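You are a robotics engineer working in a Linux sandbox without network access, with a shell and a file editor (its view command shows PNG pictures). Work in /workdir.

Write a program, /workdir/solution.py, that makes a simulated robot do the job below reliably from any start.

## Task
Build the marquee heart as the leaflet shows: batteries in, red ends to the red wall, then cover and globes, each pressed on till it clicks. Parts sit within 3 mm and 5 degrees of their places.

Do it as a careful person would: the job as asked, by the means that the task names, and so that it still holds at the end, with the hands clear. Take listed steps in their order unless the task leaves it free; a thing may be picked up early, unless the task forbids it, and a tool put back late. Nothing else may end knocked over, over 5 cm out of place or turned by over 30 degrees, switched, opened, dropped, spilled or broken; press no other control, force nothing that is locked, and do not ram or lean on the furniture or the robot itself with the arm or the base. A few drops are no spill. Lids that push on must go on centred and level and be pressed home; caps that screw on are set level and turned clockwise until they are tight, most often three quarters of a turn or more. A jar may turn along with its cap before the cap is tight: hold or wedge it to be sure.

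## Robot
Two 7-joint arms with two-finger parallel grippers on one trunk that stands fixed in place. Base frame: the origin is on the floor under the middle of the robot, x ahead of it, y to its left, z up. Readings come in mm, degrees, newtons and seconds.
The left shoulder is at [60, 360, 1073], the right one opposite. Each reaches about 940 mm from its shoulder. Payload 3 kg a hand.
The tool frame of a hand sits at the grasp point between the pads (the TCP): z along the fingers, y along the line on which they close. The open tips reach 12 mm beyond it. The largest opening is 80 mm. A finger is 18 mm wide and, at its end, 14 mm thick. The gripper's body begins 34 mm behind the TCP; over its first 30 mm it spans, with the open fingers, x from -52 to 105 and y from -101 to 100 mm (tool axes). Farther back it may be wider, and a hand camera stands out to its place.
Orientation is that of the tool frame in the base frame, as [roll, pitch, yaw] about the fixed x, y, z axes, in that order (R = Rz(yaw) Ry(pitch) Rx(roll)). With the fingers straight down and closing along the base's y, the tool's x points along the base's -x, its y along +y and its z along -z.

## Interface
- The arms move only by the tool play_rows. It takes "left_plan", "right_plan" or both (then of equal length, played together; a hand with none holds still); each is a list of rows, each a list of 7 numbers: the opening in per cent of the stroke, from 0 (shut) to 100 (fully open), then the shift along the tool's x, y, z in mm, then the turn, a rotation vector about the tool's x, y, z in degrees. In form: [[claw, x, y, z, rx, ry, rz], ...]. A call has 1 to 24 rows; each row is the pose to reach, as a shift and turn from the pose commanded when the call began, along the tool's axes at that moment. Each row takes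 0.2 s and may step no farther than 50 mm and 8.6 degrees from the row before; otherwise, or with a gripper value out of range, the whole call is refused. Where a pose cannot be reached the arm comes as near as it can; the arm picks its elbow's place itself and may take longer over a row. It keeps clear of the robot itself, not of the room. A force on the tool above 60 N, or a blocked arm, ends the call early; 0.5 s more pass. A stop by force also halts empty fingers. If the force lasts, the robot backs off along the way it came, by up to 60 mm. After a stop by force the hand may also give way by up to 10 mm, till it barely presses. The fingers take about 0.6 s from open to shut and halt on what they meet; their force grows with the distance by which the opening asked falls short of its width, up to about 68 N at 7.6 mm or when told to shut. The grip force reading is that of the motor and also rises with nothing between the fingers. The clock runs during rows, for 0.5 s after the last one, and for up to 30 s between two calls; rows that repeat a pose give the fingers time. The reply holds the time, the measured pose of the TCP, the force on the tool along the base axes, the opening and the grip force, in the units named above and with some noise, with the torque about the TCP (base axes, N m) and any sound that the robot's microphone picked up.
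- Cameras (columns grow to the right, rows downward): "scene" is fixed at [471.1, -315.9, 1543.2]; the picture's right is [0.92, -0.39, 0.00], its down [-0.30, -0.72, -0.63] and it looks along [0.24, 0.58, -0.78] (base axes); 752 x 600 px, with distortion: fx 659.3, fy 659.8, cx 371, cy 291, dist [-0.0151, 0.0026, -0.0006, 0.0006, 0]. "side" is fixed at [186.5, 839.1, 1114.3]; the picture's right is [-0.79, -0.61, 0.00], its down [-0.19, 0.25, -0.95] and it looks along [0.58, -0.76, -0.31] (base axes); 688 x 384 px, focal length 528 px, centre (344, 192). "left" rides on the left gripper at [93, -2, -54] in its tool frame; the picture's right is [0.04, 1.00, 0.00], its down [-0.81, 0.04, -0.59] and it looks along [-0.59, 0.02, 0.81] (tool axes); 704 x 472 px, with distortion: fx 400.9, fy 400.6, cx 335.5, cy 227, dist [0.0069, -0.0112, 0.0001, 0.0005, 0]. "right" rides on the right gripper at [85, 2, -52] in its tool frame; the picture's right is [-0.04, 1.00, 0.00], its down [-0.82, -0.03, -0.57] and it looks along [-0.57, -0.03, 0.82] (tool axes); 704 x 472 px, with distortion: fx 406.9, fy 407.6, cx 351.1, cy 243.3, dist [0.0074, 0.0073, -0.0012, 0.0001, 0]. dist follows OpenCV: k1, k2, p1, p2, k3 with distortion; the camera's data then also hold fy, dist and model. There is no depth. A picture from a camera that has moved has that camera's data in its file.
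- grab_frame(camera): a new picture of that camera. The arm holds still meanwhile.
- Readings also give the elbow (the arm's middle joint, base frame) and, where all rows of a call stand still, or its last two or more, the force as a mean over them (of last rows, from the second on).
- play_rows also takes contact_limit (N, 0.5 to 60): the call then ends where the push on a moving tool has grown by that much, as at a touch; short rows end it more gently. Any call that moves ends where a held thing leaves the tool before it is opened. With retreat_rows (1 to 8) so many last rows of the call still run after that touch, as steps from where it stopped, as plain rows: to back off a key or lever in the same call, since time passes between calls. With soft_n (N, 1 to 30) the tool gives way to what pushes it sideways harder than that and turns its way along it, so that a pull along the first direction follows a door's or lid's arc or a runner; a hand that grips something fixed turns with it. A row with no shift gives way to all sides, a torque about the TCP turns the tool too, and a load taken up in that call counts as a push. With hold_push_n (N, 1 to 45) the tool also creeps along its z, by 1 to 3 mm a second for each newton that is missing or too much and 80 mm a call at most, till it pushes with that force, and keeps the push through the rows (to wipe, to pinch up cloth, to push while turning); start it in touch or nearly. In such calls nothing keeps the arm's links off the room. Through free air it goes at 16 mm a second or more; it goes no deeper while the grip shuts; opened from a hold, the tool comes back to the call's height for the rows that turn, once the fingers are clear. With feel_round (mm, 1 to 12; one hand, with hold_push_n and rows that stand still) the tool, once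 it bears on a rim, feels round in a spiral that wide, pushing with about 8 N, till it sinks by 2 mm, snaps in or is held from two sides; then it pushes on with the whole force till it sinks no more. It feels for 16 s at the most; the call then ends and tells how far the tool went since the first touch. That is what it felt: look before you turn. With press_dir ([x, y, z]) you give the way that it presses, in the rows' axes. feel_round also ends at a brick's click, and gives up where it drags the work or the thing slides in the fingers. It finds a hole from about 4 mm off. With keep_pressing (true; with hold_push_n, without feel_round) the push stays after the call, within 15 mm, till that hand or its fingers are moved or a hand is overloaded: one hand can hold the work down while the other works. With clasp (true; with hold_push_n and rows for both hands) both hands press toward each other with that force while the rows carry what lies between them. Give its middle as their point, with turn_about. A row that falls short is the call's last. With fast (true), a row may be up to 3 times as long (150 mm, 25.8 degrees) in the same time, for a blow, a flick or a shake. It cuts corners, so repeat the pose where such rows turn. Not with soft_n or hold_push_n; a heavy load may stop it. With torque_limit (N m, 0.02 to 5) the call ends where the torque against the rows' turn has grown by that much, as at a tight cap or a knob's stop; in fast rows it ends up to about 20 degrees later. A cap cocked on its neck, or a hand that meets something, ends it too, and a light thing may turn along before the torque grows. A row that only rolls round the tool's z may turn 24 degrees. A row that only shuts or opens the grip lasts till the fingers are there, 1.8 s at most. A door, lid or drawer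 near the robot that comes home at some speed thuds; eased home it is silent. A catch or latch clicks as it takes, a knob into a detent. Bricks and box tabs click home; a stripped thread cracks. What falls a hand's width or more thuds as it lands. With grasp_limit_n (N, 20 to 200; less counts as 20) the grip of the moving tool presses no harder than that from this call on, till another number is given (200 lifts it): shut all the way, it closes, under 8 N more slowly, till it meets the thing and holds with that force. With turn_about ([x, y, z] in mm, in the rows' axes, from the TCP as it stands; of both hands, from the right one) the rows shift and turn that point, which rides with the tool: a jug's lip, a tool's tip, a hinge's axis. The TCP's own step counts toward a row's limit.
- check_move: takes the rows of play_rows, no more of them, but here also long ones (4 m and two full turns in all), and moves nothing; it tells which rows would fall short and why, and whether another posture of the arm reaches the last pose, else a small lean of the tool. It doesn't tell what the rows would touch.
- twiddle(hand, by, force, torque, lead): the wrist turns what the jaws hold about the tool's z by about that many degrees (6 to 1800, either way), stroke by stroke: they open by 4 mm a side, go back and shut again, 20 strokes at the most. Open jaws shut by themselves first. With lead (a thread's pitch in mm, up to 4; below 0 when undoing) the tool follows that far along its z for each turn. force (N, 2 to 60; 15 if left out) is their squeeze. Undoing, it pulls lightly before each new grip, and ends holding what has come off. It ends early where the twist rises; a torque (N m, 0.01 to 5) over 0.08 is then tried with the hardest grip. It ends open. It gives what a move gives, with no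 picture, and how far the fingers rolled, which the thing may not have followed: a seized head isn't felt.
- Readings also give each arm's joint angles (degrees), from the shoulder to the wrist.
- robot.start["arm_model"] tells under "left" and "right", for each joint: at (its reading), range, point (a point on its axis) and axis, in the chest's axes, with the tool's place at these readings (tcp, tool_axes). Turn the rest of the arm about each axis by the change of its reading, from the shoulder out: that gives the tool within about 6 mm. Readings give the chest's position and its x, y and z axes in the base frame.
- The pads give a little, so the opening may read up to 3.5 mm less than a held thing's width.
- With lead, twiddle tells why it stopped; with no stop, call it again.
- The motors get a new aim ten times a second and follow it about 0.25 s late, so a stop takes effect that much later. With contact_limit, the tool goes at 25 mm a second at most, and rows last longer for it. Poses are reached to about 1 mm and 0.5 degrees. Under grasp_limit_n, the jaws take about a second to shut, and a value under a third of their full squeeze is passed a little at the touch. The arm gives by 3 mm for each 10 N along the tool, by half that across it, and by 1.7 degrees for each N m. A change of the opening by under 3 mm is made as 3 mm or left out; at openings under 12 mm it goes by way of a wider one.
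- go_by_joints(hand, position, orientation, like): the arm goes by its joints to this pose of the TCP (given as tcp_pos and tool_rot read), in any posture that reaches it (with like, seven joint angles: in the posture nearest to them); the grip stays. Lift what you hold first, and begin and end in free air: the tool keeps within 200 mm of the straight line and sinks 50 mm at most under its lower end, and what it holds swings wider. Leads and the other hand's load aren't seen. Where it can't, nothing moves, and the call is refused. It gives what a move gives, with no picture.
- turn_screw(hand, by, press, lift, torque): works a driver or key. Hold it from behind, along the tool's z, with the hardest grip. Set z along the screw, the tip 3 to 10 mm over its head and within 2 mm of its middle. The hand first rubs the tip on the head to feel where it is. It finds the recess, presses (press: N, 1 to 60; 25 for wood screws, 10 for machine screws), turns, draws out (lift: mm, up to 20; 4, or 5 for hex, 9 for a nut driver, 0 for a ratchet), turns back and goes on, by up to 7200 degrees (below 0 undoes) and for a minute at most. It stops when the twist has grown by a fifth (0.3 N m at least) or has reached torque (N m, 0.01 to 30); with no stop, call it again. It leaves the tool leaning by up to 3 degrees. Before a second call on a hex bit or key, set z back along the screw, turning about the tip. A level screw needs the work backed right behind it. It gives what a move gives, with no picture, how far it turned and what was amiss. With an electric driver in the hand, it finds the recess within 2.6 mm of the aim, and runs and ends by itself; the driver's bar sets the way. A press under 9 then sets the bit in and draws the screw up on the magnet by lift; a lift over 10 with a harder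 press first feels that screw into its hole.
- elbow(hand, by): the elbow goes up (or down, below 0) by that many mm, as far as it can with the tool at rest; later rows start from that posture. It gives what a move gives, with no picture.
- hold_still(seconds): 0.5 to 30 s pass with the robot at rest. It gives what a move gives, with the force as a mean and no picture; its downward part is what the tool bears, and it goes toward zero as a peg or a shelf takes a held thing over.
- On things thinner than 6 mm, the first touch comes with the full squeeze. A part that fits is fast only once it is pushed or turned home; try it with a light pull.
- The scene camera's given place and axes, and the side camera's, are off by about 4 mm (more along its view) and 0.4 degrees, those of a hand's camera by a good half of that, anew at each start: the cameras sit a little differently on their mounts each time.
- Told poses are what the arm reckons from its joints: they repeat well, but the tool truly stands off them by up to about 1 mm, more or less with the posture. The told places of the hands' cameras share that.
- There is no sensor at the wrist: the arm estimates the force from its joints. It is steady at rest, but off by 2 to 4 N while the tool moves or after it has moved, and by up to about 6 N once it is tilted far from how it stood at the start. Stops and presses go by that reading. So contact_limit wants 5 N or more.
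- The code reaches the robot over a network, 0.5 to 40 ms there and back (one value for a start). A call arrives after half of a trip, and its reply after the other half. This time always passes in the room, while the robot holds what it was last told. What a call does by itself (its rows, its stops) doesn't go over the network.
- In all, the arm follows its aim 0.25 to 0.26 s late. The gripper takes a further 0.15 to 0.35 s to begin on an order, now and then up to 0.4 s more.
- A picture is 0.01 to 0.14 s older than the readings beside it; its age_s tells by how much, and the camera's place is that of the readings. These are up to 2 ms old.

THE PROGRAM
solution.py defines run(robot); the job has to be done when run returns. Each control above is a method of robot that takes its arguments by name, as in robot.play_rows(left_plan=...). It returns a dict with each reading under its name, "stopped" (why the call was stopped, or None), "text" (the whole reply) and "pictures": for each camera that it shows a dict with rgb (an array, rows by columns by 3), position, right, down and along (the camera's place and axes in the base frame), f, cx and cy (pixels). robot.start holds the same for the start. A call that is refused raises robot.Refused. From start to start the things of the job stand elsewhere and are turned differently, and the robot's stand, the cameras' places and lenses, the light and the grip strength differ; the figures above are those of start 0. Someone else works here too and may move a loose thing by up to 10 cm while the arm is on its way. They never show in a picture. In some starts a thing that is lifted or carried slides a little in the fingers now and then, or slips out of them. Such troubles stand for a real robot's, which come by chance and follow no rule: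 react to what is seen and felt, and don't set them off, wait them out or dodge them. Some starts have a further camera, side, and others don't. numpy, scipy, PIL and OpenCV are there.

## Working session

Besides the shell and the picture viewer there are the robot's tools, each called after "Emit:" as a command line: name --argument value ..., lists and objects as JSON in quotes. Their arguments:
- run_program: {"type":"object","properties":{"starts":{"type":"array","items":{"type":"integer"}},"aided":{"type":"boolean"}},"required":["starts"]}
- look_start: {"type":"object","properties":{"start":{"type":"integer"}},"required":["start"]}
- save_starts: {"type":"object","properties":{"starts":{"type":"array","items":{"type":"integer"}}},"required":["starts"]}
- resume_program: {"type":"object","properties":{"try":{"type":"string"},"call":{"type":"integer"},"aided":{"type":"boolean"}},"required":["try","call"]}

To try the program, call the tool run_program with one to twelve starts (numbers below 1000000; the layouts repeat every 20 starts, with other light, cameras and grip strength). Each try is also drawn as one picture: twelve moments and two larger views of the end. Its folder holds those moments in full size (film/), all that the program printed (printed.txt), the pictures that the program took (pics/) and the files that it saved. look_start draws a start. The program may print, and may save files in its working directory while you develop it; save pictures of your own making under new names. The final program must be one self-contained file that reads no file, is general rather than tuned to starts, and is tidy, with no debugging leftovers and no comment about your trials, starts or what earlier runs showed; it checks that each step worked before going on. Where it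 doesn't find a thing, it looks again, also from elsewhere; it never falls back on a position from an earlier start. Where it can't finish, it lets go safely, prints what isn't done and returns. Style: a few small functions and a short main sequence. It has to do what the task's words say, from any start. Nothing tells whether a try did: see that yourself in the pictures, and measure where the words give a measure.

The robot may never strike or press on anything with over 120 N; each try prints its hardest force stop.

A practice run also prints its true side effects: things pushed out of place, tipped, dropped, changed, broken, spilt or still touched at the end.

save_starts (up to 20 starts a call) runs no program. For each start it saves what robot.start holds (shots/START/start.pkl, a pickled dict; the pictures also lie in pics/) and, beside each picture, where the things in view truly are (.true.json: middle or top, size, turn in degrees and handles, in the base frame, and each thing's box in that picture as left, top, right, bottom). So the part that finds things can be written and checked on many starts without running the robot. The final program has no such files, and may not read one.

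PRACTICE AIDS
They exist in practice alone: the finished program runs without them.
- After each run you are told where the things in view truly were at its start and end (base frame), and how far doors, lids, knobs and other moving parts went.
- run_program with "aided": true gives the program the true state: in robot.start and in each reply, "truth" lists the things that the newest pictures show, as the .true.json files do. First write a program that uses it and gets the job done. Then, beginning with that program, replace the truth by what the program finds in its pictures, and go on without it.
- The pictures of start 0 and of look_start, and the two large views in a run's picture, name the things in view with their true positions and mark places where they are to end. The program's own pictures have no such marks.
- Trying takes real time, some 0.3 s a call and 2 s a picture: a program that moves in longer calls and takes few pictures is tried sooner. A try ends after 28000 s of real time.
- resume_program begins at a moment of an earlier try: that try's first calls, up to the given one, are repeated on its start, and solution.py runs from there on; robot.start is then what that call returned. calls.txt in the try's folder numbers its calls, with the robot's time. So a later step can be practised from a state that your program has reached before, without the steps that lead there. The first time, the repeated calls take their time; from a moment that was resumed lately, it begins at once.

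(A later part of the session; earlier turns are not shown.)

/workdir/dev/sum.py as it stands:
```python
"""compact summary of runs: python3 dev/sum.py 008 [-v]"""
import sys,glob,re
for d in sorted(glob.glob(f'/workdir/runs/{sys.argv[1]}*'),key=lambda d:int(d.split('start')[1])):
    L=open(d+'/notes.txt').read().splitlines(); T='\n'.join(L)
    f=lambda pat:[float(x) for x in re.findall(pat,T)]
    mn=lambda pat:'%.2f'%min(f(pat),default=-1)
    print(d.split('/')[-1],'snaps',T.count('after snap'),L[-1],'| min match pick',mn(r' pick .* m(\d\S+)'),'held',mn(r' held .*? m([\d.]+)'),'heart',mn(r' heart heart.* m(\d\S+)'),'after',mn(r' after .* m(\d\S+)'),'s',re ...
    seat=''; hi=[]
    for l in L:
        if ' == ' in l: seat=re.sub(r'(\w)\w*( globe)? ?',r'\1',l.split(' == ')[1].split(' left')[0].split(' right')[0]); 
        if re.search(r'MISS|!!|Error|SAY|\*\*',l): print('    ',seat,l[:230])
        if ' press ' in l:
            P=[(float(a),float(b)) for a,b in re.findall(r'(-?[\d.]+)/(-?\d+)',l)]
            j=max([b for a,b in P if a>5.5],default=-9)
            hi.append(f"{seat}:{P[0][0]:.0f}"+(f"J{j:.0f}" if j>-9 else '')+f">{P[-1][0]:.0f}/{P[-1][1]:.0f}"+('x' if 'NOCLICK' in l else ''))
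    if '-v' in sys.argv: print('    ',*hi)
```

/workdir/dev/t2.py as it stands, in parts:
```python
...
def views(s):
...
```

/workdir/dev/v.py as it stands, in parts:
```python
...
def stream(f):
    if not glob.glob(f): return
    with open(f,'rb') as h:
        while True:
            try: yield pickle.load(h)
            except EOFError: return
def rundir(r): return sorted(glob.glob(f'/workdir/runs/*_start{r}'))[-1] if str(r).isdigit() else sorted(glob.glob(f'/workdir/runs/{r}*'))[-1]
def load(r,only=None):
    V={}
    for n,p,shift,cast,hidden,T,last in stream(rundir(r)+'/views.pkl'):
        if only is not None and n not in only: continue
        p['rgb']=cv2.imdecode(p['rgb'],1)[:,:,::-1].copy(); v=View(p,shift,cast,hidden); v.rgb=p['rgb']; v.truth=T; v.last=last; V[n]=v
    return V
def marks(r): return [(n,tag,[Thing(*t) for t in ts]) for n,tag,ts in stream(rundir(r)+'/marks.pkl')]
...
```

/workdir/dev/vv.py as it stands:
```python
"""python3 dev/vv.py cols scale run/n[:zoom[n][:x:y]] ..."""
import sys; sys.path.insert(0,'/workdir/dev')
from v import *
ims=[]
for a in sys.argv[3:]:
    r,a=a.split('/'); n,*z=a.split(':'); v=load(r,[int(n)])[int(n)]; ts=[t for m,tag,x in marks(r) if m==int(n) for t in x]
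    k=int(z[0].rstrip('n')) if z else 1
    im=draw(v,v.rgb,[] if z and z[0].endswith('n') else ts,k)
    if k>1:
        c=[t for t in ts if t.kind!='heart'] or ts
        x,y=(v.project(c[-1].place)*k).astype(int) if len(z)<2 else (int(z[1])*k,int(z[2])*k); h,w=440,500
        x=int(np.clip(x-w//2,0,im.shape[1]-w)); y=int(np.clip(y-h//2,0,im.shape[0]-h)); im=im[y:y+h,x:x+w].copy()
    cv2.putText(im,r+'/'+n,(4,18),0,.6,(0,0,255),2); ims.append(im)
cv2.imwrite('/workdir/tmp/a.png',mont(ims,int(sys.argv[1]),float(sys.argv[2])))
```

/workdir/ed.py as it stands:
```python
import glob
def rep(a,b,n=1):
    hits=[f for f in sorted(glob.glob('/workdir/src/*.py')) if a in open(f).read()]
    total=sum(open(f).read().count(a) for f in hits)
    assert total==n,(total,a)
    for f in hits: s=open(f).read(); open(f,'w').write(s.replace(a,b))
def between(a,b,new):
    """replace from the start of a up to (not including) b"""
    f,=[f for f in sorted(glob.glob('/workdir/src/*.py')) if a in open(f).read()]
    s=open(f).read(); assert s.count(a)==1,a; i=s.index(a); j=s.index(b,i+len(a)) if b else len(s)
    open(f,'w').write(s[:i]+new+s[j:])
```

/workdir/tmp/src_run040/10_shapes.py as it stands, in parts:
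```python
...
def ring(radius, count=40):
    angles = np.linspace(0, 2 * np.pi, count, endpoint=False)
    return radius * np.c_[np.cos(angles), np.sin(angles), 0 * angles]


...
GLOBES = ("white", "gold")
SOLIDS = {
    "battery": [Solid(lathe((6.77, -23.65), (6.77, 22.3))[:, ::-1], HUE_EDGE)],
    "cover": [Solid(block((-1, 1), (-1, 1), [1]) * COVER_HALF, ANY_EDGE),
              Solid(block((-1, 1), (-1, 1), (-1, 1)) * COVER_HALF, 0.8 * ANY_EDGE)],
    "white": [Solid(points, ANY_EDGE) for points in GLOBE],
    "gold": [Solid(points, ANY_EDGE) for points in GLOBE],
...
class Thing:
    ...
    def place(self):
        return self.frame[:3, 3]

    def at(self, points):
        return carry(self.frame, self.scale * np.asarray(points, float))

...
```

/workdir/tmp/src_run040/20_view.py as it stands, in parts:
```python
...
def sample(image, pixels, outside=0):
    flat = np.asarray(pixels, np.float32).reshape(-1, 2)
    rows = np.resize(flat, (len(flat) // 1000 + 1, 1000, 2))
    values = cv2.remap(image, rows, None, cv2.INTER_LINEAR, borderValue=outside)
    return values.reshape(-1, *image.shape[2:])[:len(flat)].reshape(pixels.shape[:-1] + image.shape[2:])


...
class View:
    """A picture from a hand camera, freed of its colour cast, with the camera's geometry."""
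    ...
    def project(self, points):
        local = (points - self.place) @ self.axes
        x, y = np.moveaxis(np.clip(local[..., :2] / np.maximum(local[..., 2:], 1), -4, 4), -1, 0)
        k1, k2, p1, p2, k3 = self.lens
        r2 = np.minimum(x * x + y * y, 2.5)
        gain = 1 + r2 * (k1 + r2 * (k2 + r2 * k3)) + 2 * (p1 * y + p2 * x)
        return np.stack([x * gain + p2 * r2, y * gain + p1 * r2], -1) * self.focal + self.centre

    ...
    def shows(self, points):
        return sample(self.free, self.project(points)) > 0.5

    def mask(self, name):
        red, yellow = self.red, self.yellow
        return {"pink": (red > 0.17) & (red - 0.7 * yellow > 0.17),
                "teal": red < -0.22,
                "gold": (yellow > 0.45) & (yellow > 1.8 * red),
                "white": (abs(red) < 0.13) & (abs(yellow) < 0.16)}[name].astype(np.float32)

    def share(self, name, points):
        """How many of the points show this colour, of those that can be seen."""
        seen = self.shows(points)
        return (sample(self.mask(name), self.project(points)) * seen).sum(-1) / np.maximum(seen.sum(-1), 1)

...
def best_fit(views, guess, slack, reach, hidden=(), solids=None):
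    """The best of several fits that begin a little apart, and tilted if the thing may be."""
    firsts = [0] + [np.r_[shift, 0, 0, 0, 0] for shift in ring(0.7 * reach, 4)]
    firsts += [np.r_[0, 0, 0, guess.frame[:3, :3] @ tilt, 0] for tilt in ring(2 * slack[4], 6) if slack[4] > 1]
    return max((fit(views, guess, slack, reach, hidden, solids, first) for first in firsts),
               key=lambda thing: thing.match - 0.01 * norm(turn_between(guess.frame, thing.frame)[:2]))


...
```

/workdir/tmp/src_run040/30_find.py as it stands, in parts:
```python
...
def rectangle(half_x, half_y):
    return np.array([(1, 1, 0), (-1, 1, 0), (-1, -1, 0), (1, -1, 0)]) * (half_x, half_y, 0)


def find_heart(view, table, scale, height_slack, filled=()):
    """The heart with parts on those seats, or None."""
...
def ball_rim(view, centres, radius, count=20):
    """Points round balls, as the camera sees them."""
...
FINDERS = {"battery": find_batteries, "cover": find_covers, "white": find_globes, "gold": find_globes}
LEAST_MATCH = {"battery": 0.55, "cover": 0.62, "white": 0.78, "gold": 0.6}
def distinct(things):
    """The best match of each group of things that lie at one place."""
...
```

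```bash
cd /workdir && python3 dev/sum.py 040 | cut -c1-220; grep -n "near\|survey\|shift" runs/040_start256/notes.txt | tail -22 | cut -c1-200;  grep -n "shift" runs/040_start256/notes.txt
```

```text
040_start238 snaps 11 c496 t580 end cpu 27.5 | min match pick 0.90 held 0.79 heart 0.89 after 0.70 s ['1.034']
     c c140 t171 held [1.05 -0.40 11.0] [0.28 -0.05 0.92] cover[699.9 -158.7 788.8] y-146.5 m0.79 up[-0.45 -0.37 10.0] tilt 3.1 56.1 ** slid #25
     w4 c293 t341 held [-0.18 -0.25 5.4] [0.04 0.00 0.14] white[802.7 -124.3 797.6] y19.2 m0.98 up[-0.48 0.37 10.0] tilt 3.5 26.9 ** slid #43
040_start239 snaps 11 c608 t719 end cpu 27.3 | min match pick 0.87 held 0.86 heart 0.85 after 0.82 s ['1.021']
     c c168 t196 goal [793.4 -47.7 769.8] rest -1.10 ** nudge [-1.20 -0.00 -0.00]
     c c181 t208 goal [794.6 -47.0 769.7] rest -0.20 ** nudge [-0.60 -1.04 -0.00]
     c c196 t222 goal [795.4 -48.0 770.3] rest -0.70 ** nudge [0.60 -1.04 -0.00]
     c c226 t266 ** slid heart [-33.4 -11.8 -0.55] [-1.7 0.60 -2.3]
040_start242 snaps 11 c509 t603 end cpu 24.0 | min match pick 0.83 held 0.83 heart 0.91 after 0.78 s ['1.028']
040_start249 snaps 11 c483 t551 end cpu 24.2 | min match pick 0.86 held 0.81 heart 0.85 after 0.79 s ['0.999']
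040_start250 snaps 11 c535 t684 end cpu 36.1 | min match pick 0.96 held 0.69 heart 0.84 after 0.88 s ['1.032']
     b2 c83 t107 !! None stopped in row 16 (right hand): the held thing left the tool; the commanded pose is now the measured one
     b2 c83 t107 MISS the right hand was stopped: stopped in row 16 (right hand): the held thing left the tool; the commanded pose is now the measured one
     b2 c88 t112 ** dropped #17
     b2 c106 t149 ** lies battery[671.9 -122.6 753.6] y126.4 m0.94 #20 #21
     b2 c106 t149 ** take 6.9 right seat 254.8 577.3 [-0.61 0.00] 14.0 [-0.00 0.00 8.2]
     w1 c195 t266 held [0.01 0.18 6.7] [0.57 0.18 1.9] white[674.5 -36.2 829.6] y25.1 m0.96 up[0.02 -0.54 10.0] tilt 2.9 27.1 ** slid #31
040_start251 snaps 11 c479 t580 end cpu 24.0 | min match pick 0.86 held 0.80 heart 0.89 after 0.78 s ['0.991']
040_start252 snaps 11 c403 t487 end cpu 20.7 | min match pick 0.80 held 0.79 heart 0.88 after 0.85 s ['1.049']
040_start253 snaps 11 c372 t455 end cpu 22.4 | min match pick 0.87 held 0.86 heart 0.82 after 0.96 s ['0.986']
040_start254 snaps 11 c385 t454 end cpu 21.4 | min match pick 0.89 held 0.85 heart 0.92 after 0.76 s ['0.978']
     g1 c275 t331 held [0.04 -0.40 5.1] [-0.03 -0.40 0.21] gold[720.9 -61.6 823.0] y51.5 m1.00 up[-0.73 0.22 10.0] tilt 4.6 25.4 ** slid #41
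     g3 c343 t406 held [-0.07 0.30 5.5] [-0.00 0.28 -0.18] gold[742.6 97.6 794.3] y-24.2 m0.93 up[-0.47 -0.12 10.0] tilt 3.0 25.6 ** slid #50
040_start255 snaps 11 c405 t498 end cpu 24.7 | min match pick 0.69 held 0.81 heart 0.87 after 0.64 s ['1.046']
     c c107 t134 MISS the part has moved
     w2 c215 t274 held [-0.02 0.06 5.9] [-0.02 0.04 -0.03] white[647.9 -19.9 806.2] y17.9 m0.98 up[-0.27 0.16 10.0] tilt 2.0 27.2 ** slid #36
     w3 c243 t309 held [0.65 -0.22 5.3] [0.01 -0.22 -0.24] white[753.1 17.2 834.6] y-26.2 m0.99 up[-0.14 0.47 10.0] tilt 2.9 27.1 ** slid #39
     g2 c333 t411 held [0.27 0.23 5.1] [-0.15 0.23 -0.74] gold[710.9 -43.8 834.7] y17.7 m1.00 up[-0.45 0.29 10.0] tilt 3.0 27.1 ** slid #51
040_start256 snaps 7 c435 t564 end cpu 41.4 | min match pick 0.91 held 0.68 heart 0.90 after 0.86 s ['0.997']
     b1 c50 t71 !! None stopped in row 16 (left hand): the held thing left the tool; the commanded pose is now the measured one
     b1 c50 t71 MISS the left hand was stopped: stopped in row 16 (left hand): the held thing left the tool; the commanded pose is now the measured one
     b1 c55 t76 ** dropped #13
     b1 c70 t99 ** lies battery[680.1 43.3 756.6] y3.0 m0.87 up[-0.48 -0.02 10.0] #16 #17
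     b1 c70 t99 ** take 0.86 right seat 30.1 651.5 [2.8 0.00] 13.5 [-0.00 -0.00 8.2]
     w1 c213 t272 held [0.32 0.23 6.2] [0.01 0.25 0.39] white[624.2 -106.7 792.3] y-21.1 m0.83 up[-0.22 -0.27 10.0] tilt 2.1 25.9 ** slid #33
     w2 c241 t312 ** unwound left [-0.50 -14.1 -19.9 130.7 -10.9 43.3 -164.4] [559.8 561.0 1129.0]
     g1 c389 t479 MISS the part is no longer there
     g1 c400 t498 MISS the part is no longer there
     g1 c411 t518 MISS the part is no longer there
     g1 c422 t538 MISS the part is no longer there
     g1 c433 t559 MISS the part is no longer there
     g1 c433 t559 SAY no way on at the gold globe 1
040_start257 snaps 11 c466 t548 end cpu 24.5 | min match pick 0.74 held 0.84 heart 0.90 after 0.55 s ['1.032']
5:c33 t45 survey white[745.5 183.3 768.2] y-0.0 m1.00 white[802.8 193.8 768.9] y0.0 m1.00 white[734.9 240.7 768.7] y-0.0 m1.00 gold[792.3 251.3 769.1] y0.0 m1.00 battery[653.6 213.7 751.4] y107.4 m1.0
7:c38 t56 near battery[654.5 212.8 751.1] y107.7 m0.99 #11
13:c58 t79 survey white[745.5 183.3 768.2] y-0.0 m1.00 white[802.8 193.8 768.9] y0.0 m1.00 white[734.9 240.7 768.7] y-0.0 m1.00 gold[792.3 251.3 769.1] y0.0 m1.00 battery[615.8 201.7 751.4] y107.4 m1.
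27:c102 t145 near battery[617.1 201.5 751.0] y107.5 m0.99 #20
40:c146 t197 near cover[564.2 -268.9 747.1] y174.3 m0.87 #25
55:c195 t255 near white[746.4 182.5 767.8] y-0.0 m1.00 #30
71:c244 t316 near white[765.6 -268.8 767.9] y-0.0 m1.00 #35
86:c292 t373 near white[803.9 193.2 767.6] y0.0 m1.00 #40
101:c340 t428 near white[735.9 240.0 767.8] y0.0 m1.00 #45
116:c389 t479 near #50
118:c392 t482 survey gold[792.1 251.2 769.0] y0.0 m1.00 #51
119:c396 t490 survey gold[792.1 251.2 769.0] y0.0 m1.00 gold[767.9 -326.8 767.9] y-0.0 m1.00 gold[826.5 -323.8 767.5] y-0.0 m1.00 gold[823.1 -265.2 769.3] y0.0 m1.00 #52
121:c400 t498 near #53
123:c403 t501 survey gold[792.4 251.1 768.4] y-0.0 m1.00 #54
124:c407 t510 survey gold[792.4 251.1 768.4] y-0.0 m1.00 gold[768.1 -326.7 768.4] y-0.0 m1.00 gold[826.5 -323.7 767.6] y-0.0 m1.00 gold[823.3 -265.2 768.8] y0.0 m1.00 #55
126:c411 t518 near #56
128:c414 t522 survey gold[792.1 251.0 769.4] y-0.0 m1.00 #57
129:c418 t530 survey gold[792.1 251.0 769.4] y-0.0 m1.00 gold[768.1 -327.0 768.1] y-0.0 m1.00 gold[826.8 -324.1 766.8] y-0.0 m1.00 gold[823.3 -265.3 769.4] y0.0 m1.00 #58
131:c422 t538 near #59
133:c425 t541 survey gold[792.5 251.3 767.7] y0.0 m1.00 #60
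134:c429 t550 survey gold[792.5 251.3 767.7] y0.0 m1.00 gold[768.0 -326.9 767.6] y-0.0 m1.00 gold[826.4 -323.7 767.5] y0.0 m1.00 gold[823.1 -265.3 768.6] y0.0 m1.00 #61
136:c433 t559 near #62
1:c11 t14 shift left [-2.1 1.43 -3.0] [0] [1.10 1.00 0.94]
2:c20 t24 shift right [1.17 0.55 -3.8] [0] [0.95 1.00 0.91]
```

```bash
cd /workdir && python3 dev/v.py 256 2 .9 50 51 53 45
```

```text
(no output)
```

View /workdir/tmp/a.png

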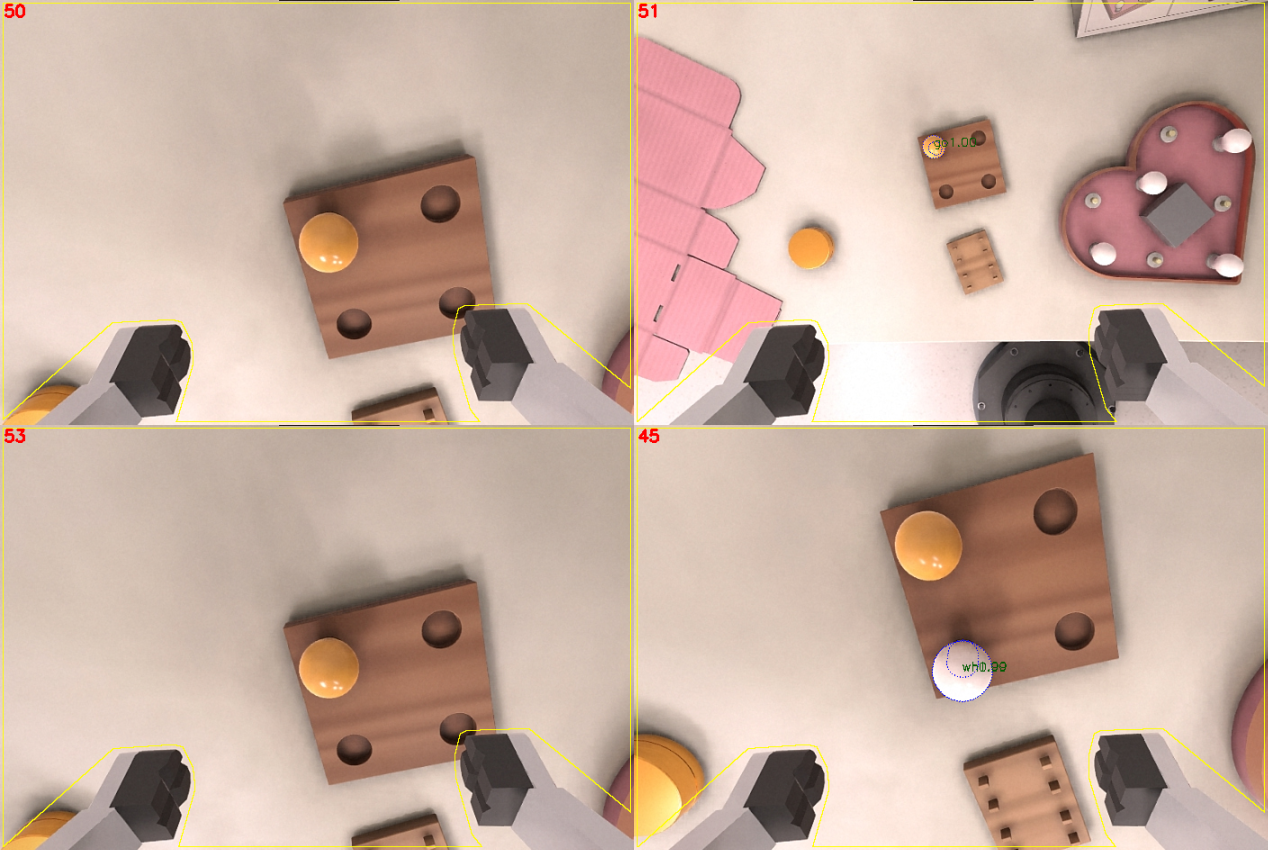

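```bash
cd /workdir && ls -d runs/*/ | wc -l; ls runs/*/views.pkl | wc -l; ls shots | wc -l; nproc; cat > dev/t32.py <<'E'
import sys; sys.path.insert(0,'/workdir/dev')
from v import *
from multiprocessing import Pool
cv2.setNumThreads(1)
def one(d):
    r=d.split('/')[1]; out=[]
    try:
        M=marks(r); want=[(n,t) for n,tag,ts in M if tag in('near','survey','pick') for t in ts]
        V=load(r,{n for n,t in want})
    except Exception as e: return []
    for n,tag,ts in M:
        if tag not in('near','survey'): continue
        for t in ts:
            v=V[n]
            if t.match<.8 or not v.shows(t.place[None])[0]: continue
            if t.kind in GLOBES:
                p=v.project(np.vstack([ball_rim(v,t.place,x) for x in (4,8,11)])); R,Y=sample(v.red,p),sample(v.yellow,p)
                g=best_fit([v],t,(2,2,2,0,0,0,0),2,solids=SOLIDS[t.kind][:1]) if tag=='survey' else t
                if g.match>.85: out.append((r,n,tag,t.kind,R,Y))
            elif t.kind=='battery' and tag=='near':
                for k,x in(('redend',17),('teal',-17)):
                    p=v.project(t.at(ring(2.5)+(x,0,6))); out.append((r,n,tag,k,sample(v.red,p),sample(v.yellow,p)))
            elif t.kind=='cover' and tag=='near':
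                p=v.project(t.at(ring(15)+(0,0,11))); out.append((r,n,tag,'cover',sample(v.red,p),sample(v.yellow,p)))
            if t.kind in GLOBES and tag=='near':
                p=v.project(ring(19)+t.place-(0,0,19)); ok=norm(p-v.project(t.place),axis=1)>1.15*norm(v.project(ball_rim(v,t.place,14.5))[0]-v.project(t.place))
                if ok.sum()>5: out.append((r,n,tag,'wood',sample(v.red,p[ok]),sample(v.yellow,p[ok])))
    return out
if __name__=='__main__':
    D=[d for d in sorted(glob.glob('runs/*/views.pkl')) if int(d[5:8]) in (16,22,28,34,40) or int(d[5:8])<16]
    O=sum(Pool(4).map(one,D),[]); pickle.dump(O,open('tmp/colours.pkl','wb')); print(len(D),len(O))
E
python3 dev/t32.py; cat > dev/t33.py <<'E'
import pickle,numpy as np,cv2
O=pickle.load(open('tmp/colours.pkl','rb'))
im=np.full((700,1000,3),255,np.uint8)
P=lambda r,y:(int(400+r*400),int(550-y*400))
for x in np.arange(-1,1.6,.2): cv2.line(im,P(x,-1),P(x,2),(225,)*3); cv2.putText(im,f'{x:.1f}',P(x,-.33),0,.4,(0,0,0)); cv2.line(im,P(-2,x),P(2,x),(225,)*3); cv2.putText(im,f'{x:.1f}',P(-.98,x),0,.4,(0,0,0))
C=dict(gold=(0,170,220),white=(200,0,0),redend=(0,0,255),teal=(150,150,0),cover=(0,0,0),wood=(30,70,120))
for r,n,tag,k,R,Y in O:
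    cv2.circle(im,P(np.median(R),np.median(Y)),4 if r=='040_start256' else 1,C[k],1)
cv2.line(im,P(-.2,.45),P(.25,.45),(0,128,0)); cv2.line(im,P(.25,.45),P(.75,1.35),(0,128,0)); cv2.rectangle(im,P(-.13,-.16),P(.13,.16),(0,128,0))
cv2.imwrite('tmp/a.png',im)
E
python3 dev/t33.py
```

```text
130
113
43
2
97 3564
```

View /workdir/tmp/a.png

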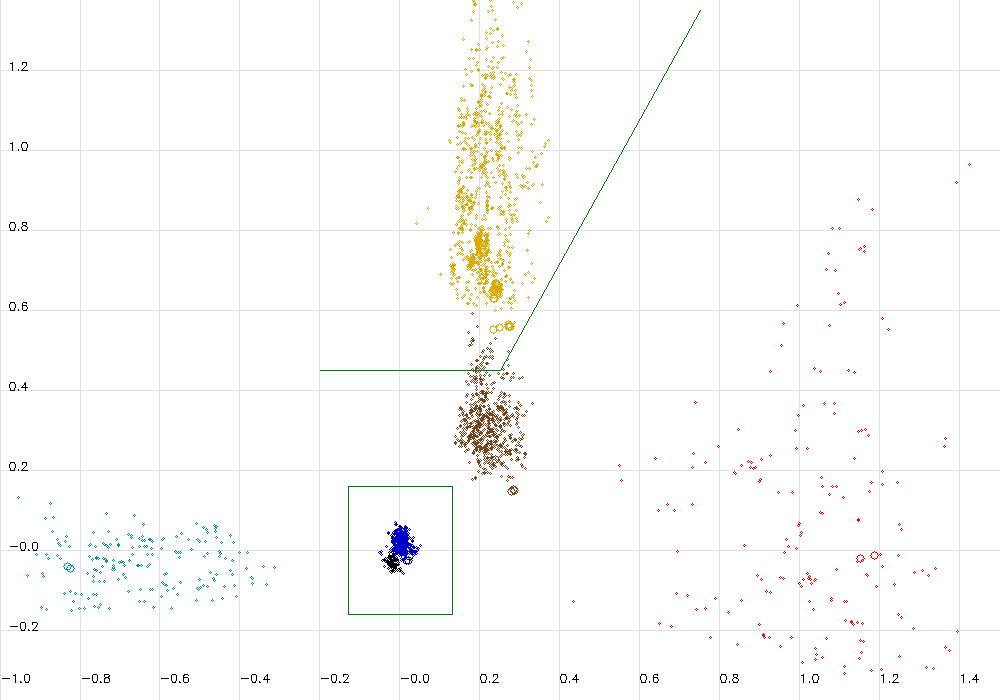

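```bash
cd /workdir && cat > dev/t34.py <<'E'
import sys; sys.path.insert(0,'/workdir/dev')
from v import *
V=load('256',[50,53]); c=np.array([793,251,766.])
for n,v in V.items():
    p=np.vstack([ball_rim(v,c,x) for x in (4,8,11)]); q=v.project(p)
    print(n,'share',v.share('gold',p),'red',np.percentile(sample(v.red,q),[10,50,90]).round(2).tolist(),'yellow',np.percentile(sample(v.yellow,q),[10,30,50,90]).round(2).tolist())
O=pickle.load(open('tmp/colours.pkl','rb'))
for k in('gold','white','teal','redend'):
    X=[(R,Y) for r,n,tag,kk,R,Y in O if kk==k]
    print(k,len(X),'red p30/p70',np.percentile([np.percentile(R,30) for R,Y in X],[0,1,50]).round(2).tolist(),np.percentile([np.percentile(R,70) for R,Y in X],[50,99,100]).round(2).tolist(),'yellow p30',np.percentile([np.percentile(Y,30) for R,Y in X],[0,1,5,50]).round(2).tolist())
E
python3 dev/t34.py; ls dev; head -40 dev/t2.py
```

```text
50 share 0.5893880208333333 red [0.23, 0.29, 0.3] yellow [0.47, 0.5, 0.52, 0.62]
53 share 0.5644368489583333 red [0.24, 0.29, 0.31] yellow [0.47, 0.49, 0.52, 0.61]
gold 1139 red p30/p70 [0.0, 0.1, 0.19] [0.22, 0.35, 0.4] yellow p30 [0.0, 0.54, 0.61, 0.79]
white 1245 red p30/p70 [-0.06, -0.04, -0.0] [0.01, 0.04, 0.09] yellow p30 [-0.05, -0.03, -0.02, 0.0]
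teal 189 red p30/p70 [-1.29, -1.24, -0.83] [-0.53, -0.24, -0.21] yellow p30 [-0.18, -0.17, -0.16, -0.03]
redend 189 red p30/p70 [0.15, 0.23, 0.88] [1.16, 1.67, 1.7] yellow p30 [-0.66, -0.5, -0.38, -0.02]
base0.py
c1.py
cam.py
debug.py
fit0.py
m1.py
m10.py
m11.py
m2.py
m3.py
m4.py
m5.py
m6.py
m7.py
m8.py
m8_118.py
m8_214.py
m8_219.py
m8_225.py
m8_226.py
m9.py
mk8.py
r.sh
sum.py
t1.py
t10.py
t11.py
t12.py
t13.py
t14.py
t15.py
t16.py
t17.py
t18.py
t2.py
t20.py
t21.py
t22.py
t23.py
t24.py
t3.py
t30.py
t31.py
t32.py
t33.py
t34.py
t4.py
t5.py
t6.py
t7.py
t8.py
t9.py
v.py
vv.py
import sys; sys.path.insert(0,'.'); sys.path.insert(0,'dev')
from t1 import *
def views(s):
    L=pickle.load(open(f'runs/005_start{s}/log.pkl','rb')); T=[t for l in L for t in l['truth']]+truth(s%20)+truth(s%20+20)
    H=[t for t in T if t['name']=='marquee heart'][0]; sc=H['size'][0]/265
    heart=Thing('heart',frame_at(np.array(H['centre'])-[0,0,12.75*sc],H['yaw']),sc); cal={}
    C=[t for t in T if t['name']=='battery cover'][0]
    for l in L:
        tool=np.eye(4);tool[:3,:3]=l['rot'];tool[:3,3]=l['pos']; p=l['pic']
        if l['side'] not in cal:
            c=colour_cast(p['rgb']); cal[l['side']]=c,camera_shift(View(p,0,c,[]),tool,l['w'])[0]
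        c,d=cal[l['side']]; v=View(p,tool[:3,:3]@d,c,[carry(tool,f) for f in fingers(l['w'])])
        yield l,v,heart,C
if __name__=='__main__':
    ims=[]
    for s in range(40,50):
        for l,v,heart,C in views(s):
            c=np.array(C['centre'],float)
            if l['tag'] in('survey','battery cover') and v.shows(c[None]).all():
                px=v.project(c); k=v.focal[0]/norm(c-v.place)*110
                M=np.array([[125/k,0,125-px[0]*125/k],[0,125/k,125-px[1]*125/k]])
                im=cv2.warpAffine(l['pic']['rgb'][:,:,::-1].copy(),M,(250,250),flags=cv2.INTER_CUBIC); cv2.putText(im,f"{s} {l['tag']}",(2,14),0,.45,(0,0,255),1); ims.append(im)
    cv2.imwrite('tmp/a.png',mont(ims,6))
```

```bash
cd /workdir && cat > dev/t35.py <<'E'
"""finders on all saved survey/near views: python3 dev/t35.py VARIANT hue sat [step]"""
import sys; sys.path.insert(0,'/workdir/dev')
from v import *
from multiprocessing import Pool
from collections import Counter
cv2.setNumThreads(1)
var,hue,sat=sys.argv[1],float(sys.argv[2]),float(sys.argv[3]); step=int((sys.argv[4:] or [1])[0])
_m=View.mask
if var=='new':
    def mask(s,n): return ((s.yellow>.33)&(s.yellow>s.red)).astype(np.float32) if n=='gold' else (s.red<-.16).astype(np.float32) if n=='teal' else _m(s,n)
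    View.mask=mask
def load2(r,only):
    V={}
    for n,p,shift,cast,hidden,T,last in stream(rundir(r)+'/views.pkl'):
        if n not in only: continue
        rgb=cv2.imdecode(p['rgb'],1)[:,:,::-1]/cast
        if hue or sat!=1:
            g=rgb.mean(2,keepdims=True); rgb=np.clip(g+sat*(rgb-g)@Rotation.from_rotvec(np.ones(3)/3**.5*hue,degrees=True).as_matrix().T,0,255)
        p['rgb']=rgb*cast; V[n]=View(p,shift,cast,hidden)
    return V
def one(d):
    r=d.split('/')[1]; out=[]; M=marks(r)
    first=min(n for n,tag,ts in M if tag=='near'); H=[ts[0] for n,tag,ts in M if tag=='measured'][-1]
    ref=[ts for n,tag,ts in M if tag=='survey' and n<first][-1]
    S=sorted({n for n,tag,ts in M if tag=='survey' and n<first})
    N={}
    for n,tag,ts in M:
        if tag=='near' and ts and ts[0].kind!='white': N[ts[0].kind]=n,ts[0]
    V=load2(r,S+[n for n,t in N.values()]); F=[]; hs=[]
    for n in S:
        F+=[t for f in set(FINDERS.values()) for t in f(V[n],H)]; hs.append(find_heart(V[n],740,1.0,25))
    F=distinct(F)
    if not any(h and norm((h.place-H.place)[:2])<25 for h in hs): out.append((r,'miss','heart'))
    out+=[(r,'false','heart') for h in hs if h and norm((h.place-H.place)[:2])>25]
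    same=lambda a,b:a.kind==b.kind and norm((a.place-b.place)[:2])<10
    out+=[(r,'false',t.kind,t.place.round().tolist(),round(float(t.match),2)) for t in F if not any(same(t,x) for x in ref)]
    out+=[(r,'miss',t.kind,round(float(t.match),2)) for t in ref if not any(same(t,x) for x in F)]
    for k in FINDERS:
        X=[t for t in ref if t.kind==k]; need=dict(battery=2,cover=1).get(k,4)
        out+=[(r,'ref-extra',k,round(float(t.match),2)) for t in X[need:]]
    out+=[(r,'nearmiss',t.kind,n) for n,t in N.values() if not any(same(t,x) for x in distinct(FINDERS[t.kind](V[n],H)))]
    return out
if __name__=='__main__':
    D=[d for d in sorted(glob.glob('runs/*/views.pkl')) if int(d[5:8]) in (22,28,34) or int(d[5:8])>=40][::-1][::step]
    O=sum(Pool(2).map(one,D),[]); print(sys.argv[1:],len(D),dict(Counter(o[1:3] for o in O)))
    for o in O[:25]: print('   ',*o)
E
export OMP_NUM_THREADS=1 OPENBLAS_NUM_THREADS=1; time python3 dev/t35.py new 0 1
```

```text
['new', '0', '1'] 44 {('false', 'gold'): 19, ('miss', 'white'): 2, ('ref-extra', 'white'): 5, ('ref-extra', 'gold'): 3, ('miss', 'gold'): 2, ('false', 'white'): 1, ('nearmiss', 'cover'): 1}
    040_start257 false gold [839.0, 72.0, 770.0] 0.7
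    040_start257 miss white 0.79
    040_start257 ref-extra white 0.79
    040_start251 false gold [756.0, 99.0, 769.0] 0.71
    040_start251 ref-extra gold 0.62
    034_start246 false gold [668.0, 174.0, 776.0] 0.62
    034_start246 ref-extra white 0.84
    034_start246 ref-extra white 0.8
    034_start245 false gold [634.0, 149.0, 769.0] 0.62
    034_start244 false gold [749.0, -34.0, 759.0] 0.67
    034_start244 false gold [741.0, 26.0, 761.0] 0.63
    034_start244 false gold [783.0, 7.0, 760.0] 0.62
    034_start238 false gold [666.0, 19.0, 773.0] 0.61
    034_start237 false gold [753.0, 49.0, 770.0] 0.62
    034_start237 false gold [770.0, 98.0, 769.0] 0.62
    034_start237 false gold [793.0, 35.0, 771.0] 0.62
    034_start237 ref-extra white 0.79
    028_start234 miss gold 0.64
    028_start234 ref-extra gold 0.64
    028_start231 false white [988.0, -291.0, 768.0] 0.79
    028_start229 false gold [743.0, 212.0, 763.0] 0.71
    028_start229 false gold [1005.0, 127.0, 762.0] 0.71
    028_start201 false gold [746.0, 338.0, 777.0] 0.65
    028_start118 false gold [846.0, 3.0, 773.0] 0.79
    028_start118 miss gold 0.71
real	3m27.841s
user	6m11.895s
sys	0m19.908s
```

```bash
cd /workdir && python3 - <<'E'
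from ed import *
rep('''"teal": red < -0.22,''','''"teal": red < -0.17,''')
rep('''(yellow > 0.45) & (yellow > 1.8 * red)''','''(yellow > 0.36) & (yellow > 1.1 * red)''')
E
cat > dev/t36.py <<'E'
"""match of true and false finds: python3 dev/t36.py x hue sat [step]"""
from t35 import *
def one(d):
    r=d.split('/')[1]; out=[]; M=marks(r)
    first=min(n for n,tag,ts in M if tag=='near'); H=[ts[0] for n,tag,ts in M if tag=='measured'][-1]
    ref=[ts for n,tag,ts in M if tag=='survey' and n<first][-1]
    ref=[t for k in FINDERS for t in [x for x in ref if x.kind==k][:dict(battery=2,cover=1).get(k,4)]]
    S=sorted({n for n,tag,ts in M if tag=='survey' and n<first})
    N={ts[0].kind:(n,ts[0]) for n,tag,ts in M if tag=='near' and ts}
    V=load2(r,S+[n for n,t in N.values()]); F=[]; hs=[]
    for k in LEAST_MATCH: LEAST_MATCH[k]=.45
    for n in S:
        F+=[t for f in set(FINDERS.values()) for t in f(V[n],H)]; hs.append(find_heart(V[n],740,1.0,25))
    F=distinct(F); same=lambda a,b:a.kind==b.kind and norm((a.place-b.place)[:2])<(10 if a.kind!='heart' else 25)
    F+=[h for h in hs if h]; ref+=[H]
    out+=[('true',t.kind,max([x.match for x in F if same(t,x)],default=0),r) for t in ref]
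    out+=[('false',t.kind,t.match,r) for t in F if not any(same(t,x) for x in ref)]
    out+=[('near',t.kind,max([x.match for x in FINDERS[t.kind](V[n],H) if same(t,x)],default=0),r+f'/{n}') for n,t in N.values()]
    return out
if __name__=='__main__':
    D=[d for d in sorted(glob.glob('runs/*/views.pkl')) if int(d[5:8]) in (22,28,34) or int(d[5:8])>=40][::-1][::step]
    O=sum(Pool(2).map(one,D),[]); print(sys.argv[1:],len(D))
    for k in [*FINDERS,'heart']:
        for c in('true','near','false'):
            X=sorted([o for o in O if o[:2]==(c,k)],key=lambda o:o[2]*(-1 if c=='false' else 1))
            if X: print(f'{k:8}{c:6}{len(X):4}',*[f'{o[2]:.2f}({o[3][1:3]}_{o[3][9:]})' for o in X[:5]])
E
export OMP_NUM_THREADS=1 OPENBLAS_NUM_THREADS=1; time python3 dev/t36.py x 0 1
```

```text
['x', '0', '1'] 44
battery true    88 0.85(28_228) 0.89(28_228) 0.89(34_248) 0.91(34_244) 0.91(22_227)
battery near    44 0.56(34_238/43) 0.80(34_242/20) 0.83(22_226/15) 0.84(40_253/15) 0.86(28_235/15)
cover   true    44 0.65(34_238) 0.67(40_255) 0.68(34_245) 0.69(40_249) 0.70(22_216)
cover   near    43 0.61(22_226/20) 0.67(28_201/20) 0.74(34_246/20) 0.75(40_251/20) 0.75(40_238/22)
cover   false   16 0.56(28_236) 0.55(40_239) 0.54(40_250) 0.52(34_238) 0.50(28_229)
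white   true   176 0.81(40_242) 0.89(34_242) 0.89(40_252) 0.92(28_118) 0.96(34_248)
white   near    42 0.92(28_204/41) 0.93(22_204/89) 0.94(40_255/41) 0.94(28_231/40) 0.95(40_254/35)
white   false  465 0.92(34_246) 0.80(34_246) 0.79(34_237) 0.79(28_231) 0.76(28_233)
gold    true   176 0.79(22_226) 0.83(22_226) 0.88(34_240) 0.88(40_242) 0.88(34_242)
gold    near    41 0.91(28_235/52) 0.91(40_252/51) 0.92(22_226/54) 0.92(40_255/57) 0.92(40_242/59)
gold    false   60 0.79(28_118) 0.71(28_229) 0.71(40_251) 0.71(28_229) 0.70(22_224)
heart   true    44 0.89(22_214) 0.91(28_233) 0.91(40_254) 0.92(40_249) 0.92(34_241)
real	3m27.583s
user	6m12.766s
sys	0m19.398s
```

```bash
cd /workdir && grep -n -B3 "MISS" runs/040_start255/notes.txt | cut -c1-200; grep -h " after .* m0.[3-6]" runs/0{22,28,34,40}*/notes.txt -H | cut -c1-170; grep " survey" runs/034_start246/notes.txt | head -3 | grep -o "white[^m]*m0.[89][0-9]\|#[0-9]*"
```

```text
31-c99 t126 == cover left 1.42 [[85.6 681.1] [57.2 620.9]] 12.0
32-c104 t130 near cover[572.8 -212.6 761.1] y125.7 m0.86 #20
33-c107 t134 pick cover[572.6 -211.8 761.0] y-54.4 m0.94 -0.36 1.00 #20 #21
34:c107 t134 MISS the part has moved
runs/022_start219/notes.txt:c74 t97 after battery[789.9 -44.9 766.7] y-129.1 m0.51 [0.58 0.43 6.3] right lean 8.0 8.5 690.2 #19
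runs/022_start225/notes.txt:c74 t95 after battery[740.6 -53.9 768.4] y-153.2 m0.69 [3.3 2.1 9.1] right lean 0.00 9.5 659.9 #19
runs/028_start235/notes.txt:c77 t95 after battery[716.5 80.0 781.6] y-146.9 m0.67 [1.8 1.8 8.5] left lean 0.00 53.2 627.4 #19
runs/034_start239/notes.txt:c106 t164 after battery[802.4 -61.7 756.4] y-129.2 m0.67 [-2.4 -0.27 -2.1] right lean 12.0 6.8 686.0 #24
runs/040_start255/notes.txt:c93 t118 after battery[715.0 78.0 777.3] y-146.9 m0.64 [1.33 0.47 4.9] left lean 0.00 53.3 627.8 #19
runs/040_start257/notes.txt:c143 t179 after cover[783.1 -175.8 763.9] y-114.5 m0.55 [0.20 -0.28 1.45] right lean 0.00 119.3 665.7 #24
#7
white[986.5 161.1 774.2] y-0.0 m0.84
white[970.4 127.7 775.0] y-0.0 m0.80
#10
```

```bash
cd /workdir && sed -n '/== cover/,/slid heart/p' runs/040_start239/notes.txt | cut -c1-170; grep shift runs/040_start239/notes.txt; python3 dev/vv.py 2 .8 040_start257/24 040_start255/19
```

```text
c127 t157 == cover right 2.6 [[-6.5 479.3] [61.9 689.1]] 22.0
c132 t162 near cover[671.5 -285.8 749.6] y103.6 m0.90 #21
c135 t165 pick cover[672.8 -285.0 750.1] y103.7 m0.87 0.15 1.00 #21 #22
c141 t171 width 63.7 63.7
c147 t178 held [0.41 -0.12 9.3] [-0.25 -0.12 -0.77] cover[797.7 -49.2 806.8] y51.2 m0.95 tilt 0.00 63.7  #23
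c147 t178 heart heart[794.9 -48.2 738.5] y-128.9 m0.97 s1.021 [-0.48 -0.33 -0.30] #23
c152 t182 held [0.34 -0.34 9.3] [-0.07 -0.22 -0.04] cover[798.4 -49.7 786.2] y50.9 m1.00 tilt 0.00 63.7  #24
c152 t182 heart heart[794.9 -48.1 738.7] y-128.9 m0.93 s1.021 [0.02 0.11 0.13] #24
c155 t184 goal [794.4 -48.1 770.0] rest -1.00  [0.00 0.00 0.00]
c157 t188 press 15.4/-0 15.4/7 NOCLICK eased [-0.80 -0.10]
c162 t191 held [0.28 -0.42 9.2] [-0.06 -0.08 -0.06] cover[796.9 -49.4 807.0] y51.2 m0.97 tilt 0.00 63.7  #25
c162 t191 heart heart[794.7 -48.4 738.7] y-128.8 m0.97 s1.021 [-0.23 -0.32 -0.00] #25
c167 t195 held [0.27 -0.46 9.3] [-0.01 -0.04 0.10] cover[795.9 -50.6 785.5] y51.2 m0.97 tilt 0.00 63.7  #26
c167 t195 heart heart[794.8 -48.3 738.8] y-128.8 m0.93 s1.021 [0.13 0.11 0.17] #26
c168 t196 goal [793.4 -47.7 769.8] rest -1.10 ** nudge [-1.20 -0.00 -0.00]
c170 t200 press 15.5/0 15.4/6 NOCLICK eased [0.00 -0.40]
c175 t203 held [0.25 0.01 9.0] [-0.02 0.47 -0.27] cover[797.6 -50.3 806.8] y51.6 m0.99 tilt 0.00 63.7  #27
c175 t203 heart heart[794.6 -48.4 738.7] y-128.9 m0.97 s1.021 [-0.15 -0.09 -0.13] #27
c180 t207 held [0.20 -0.13 9.0] [-0.06 -0.14 -0.01] cover[797.6 -49.4 786.1] y51.1 m1.00 tilt 0.00 63.7  #28
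c180 t207 heart heart[794.5 -48.2 738.8] y-128.9 m0.93 s1.021 [-0.09 0.23 0.12] #28
c181 t208 goal [794.6 -47.0 769.7] rest -0.20 ** nudge [-0.60 -1.04 -0.00]
c183 t212 press 15.6/-0 15.3/6 NOCLICK eased [-1.20 -1.00]
c188 t216 held [0.18 -0.46 9.3] [-0.02 -0.34 0.24] cover[797.5 -49.1 806.7] y51.2 m0.96 tilt 0.00 63.7  #29
c188 t216 heart heart[794.9 -48.2 738.6] y-128.9 m0.98 s1.021 [0.37 -0.03 -0.22] #29
c193 t219 held [0.10 -0.58 9.1] [-0.07 -0.11 -0.12] cover[797.9 -49.2 786.2] y51.1 m1.00 tilt 0.00 63.7  #30
c193 t219 heart heart[794.7 -48.1 738.8] y-128.8 m0.94 s1.021 [-0.18 0.11 0.18] #30
c196 t222 goal [795.4 -48.0 770.3] rest -0.70 ** nudge [0.60 -1.04 -0.00]
c198 t226 press 2.0/2 1.9/7 NOCLICK eased [-0.20 0.00]
c200 t228 press 1.9/7 1.9/14 1.8/20 NOCLICK eased [0.10 0.20]
c208 t239 heart heart[795.3 -47.8 739.0] y-128.8 m0.96 s1.021 [0.55 0.32 0.22] #31
c208 t239 after cover[798.5 -49.6 763.3] y-128.8 m0.85 [0.58 0.30 1.45] right lean 8.0 7.7 696.1 #31
c218 t250 press 1.3/3 1.2/10 1.0/16 0.8/24 0.9/31 0.7/38 -0.6/42 snap eased [-0.30 -0.10]
c220 t255 after snap
c226 t266 ** slid heart [-33.4 -11.8 -0.55] [-1.7 0.60 -2.3]
c11 t12 shift left [-0.79 0.97 1.32] [0] [0.95 1.00 1.06]
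c20 t22 shift right [4.0 0.51 -0.47] [0] [0.95 1.00 1.01]
```

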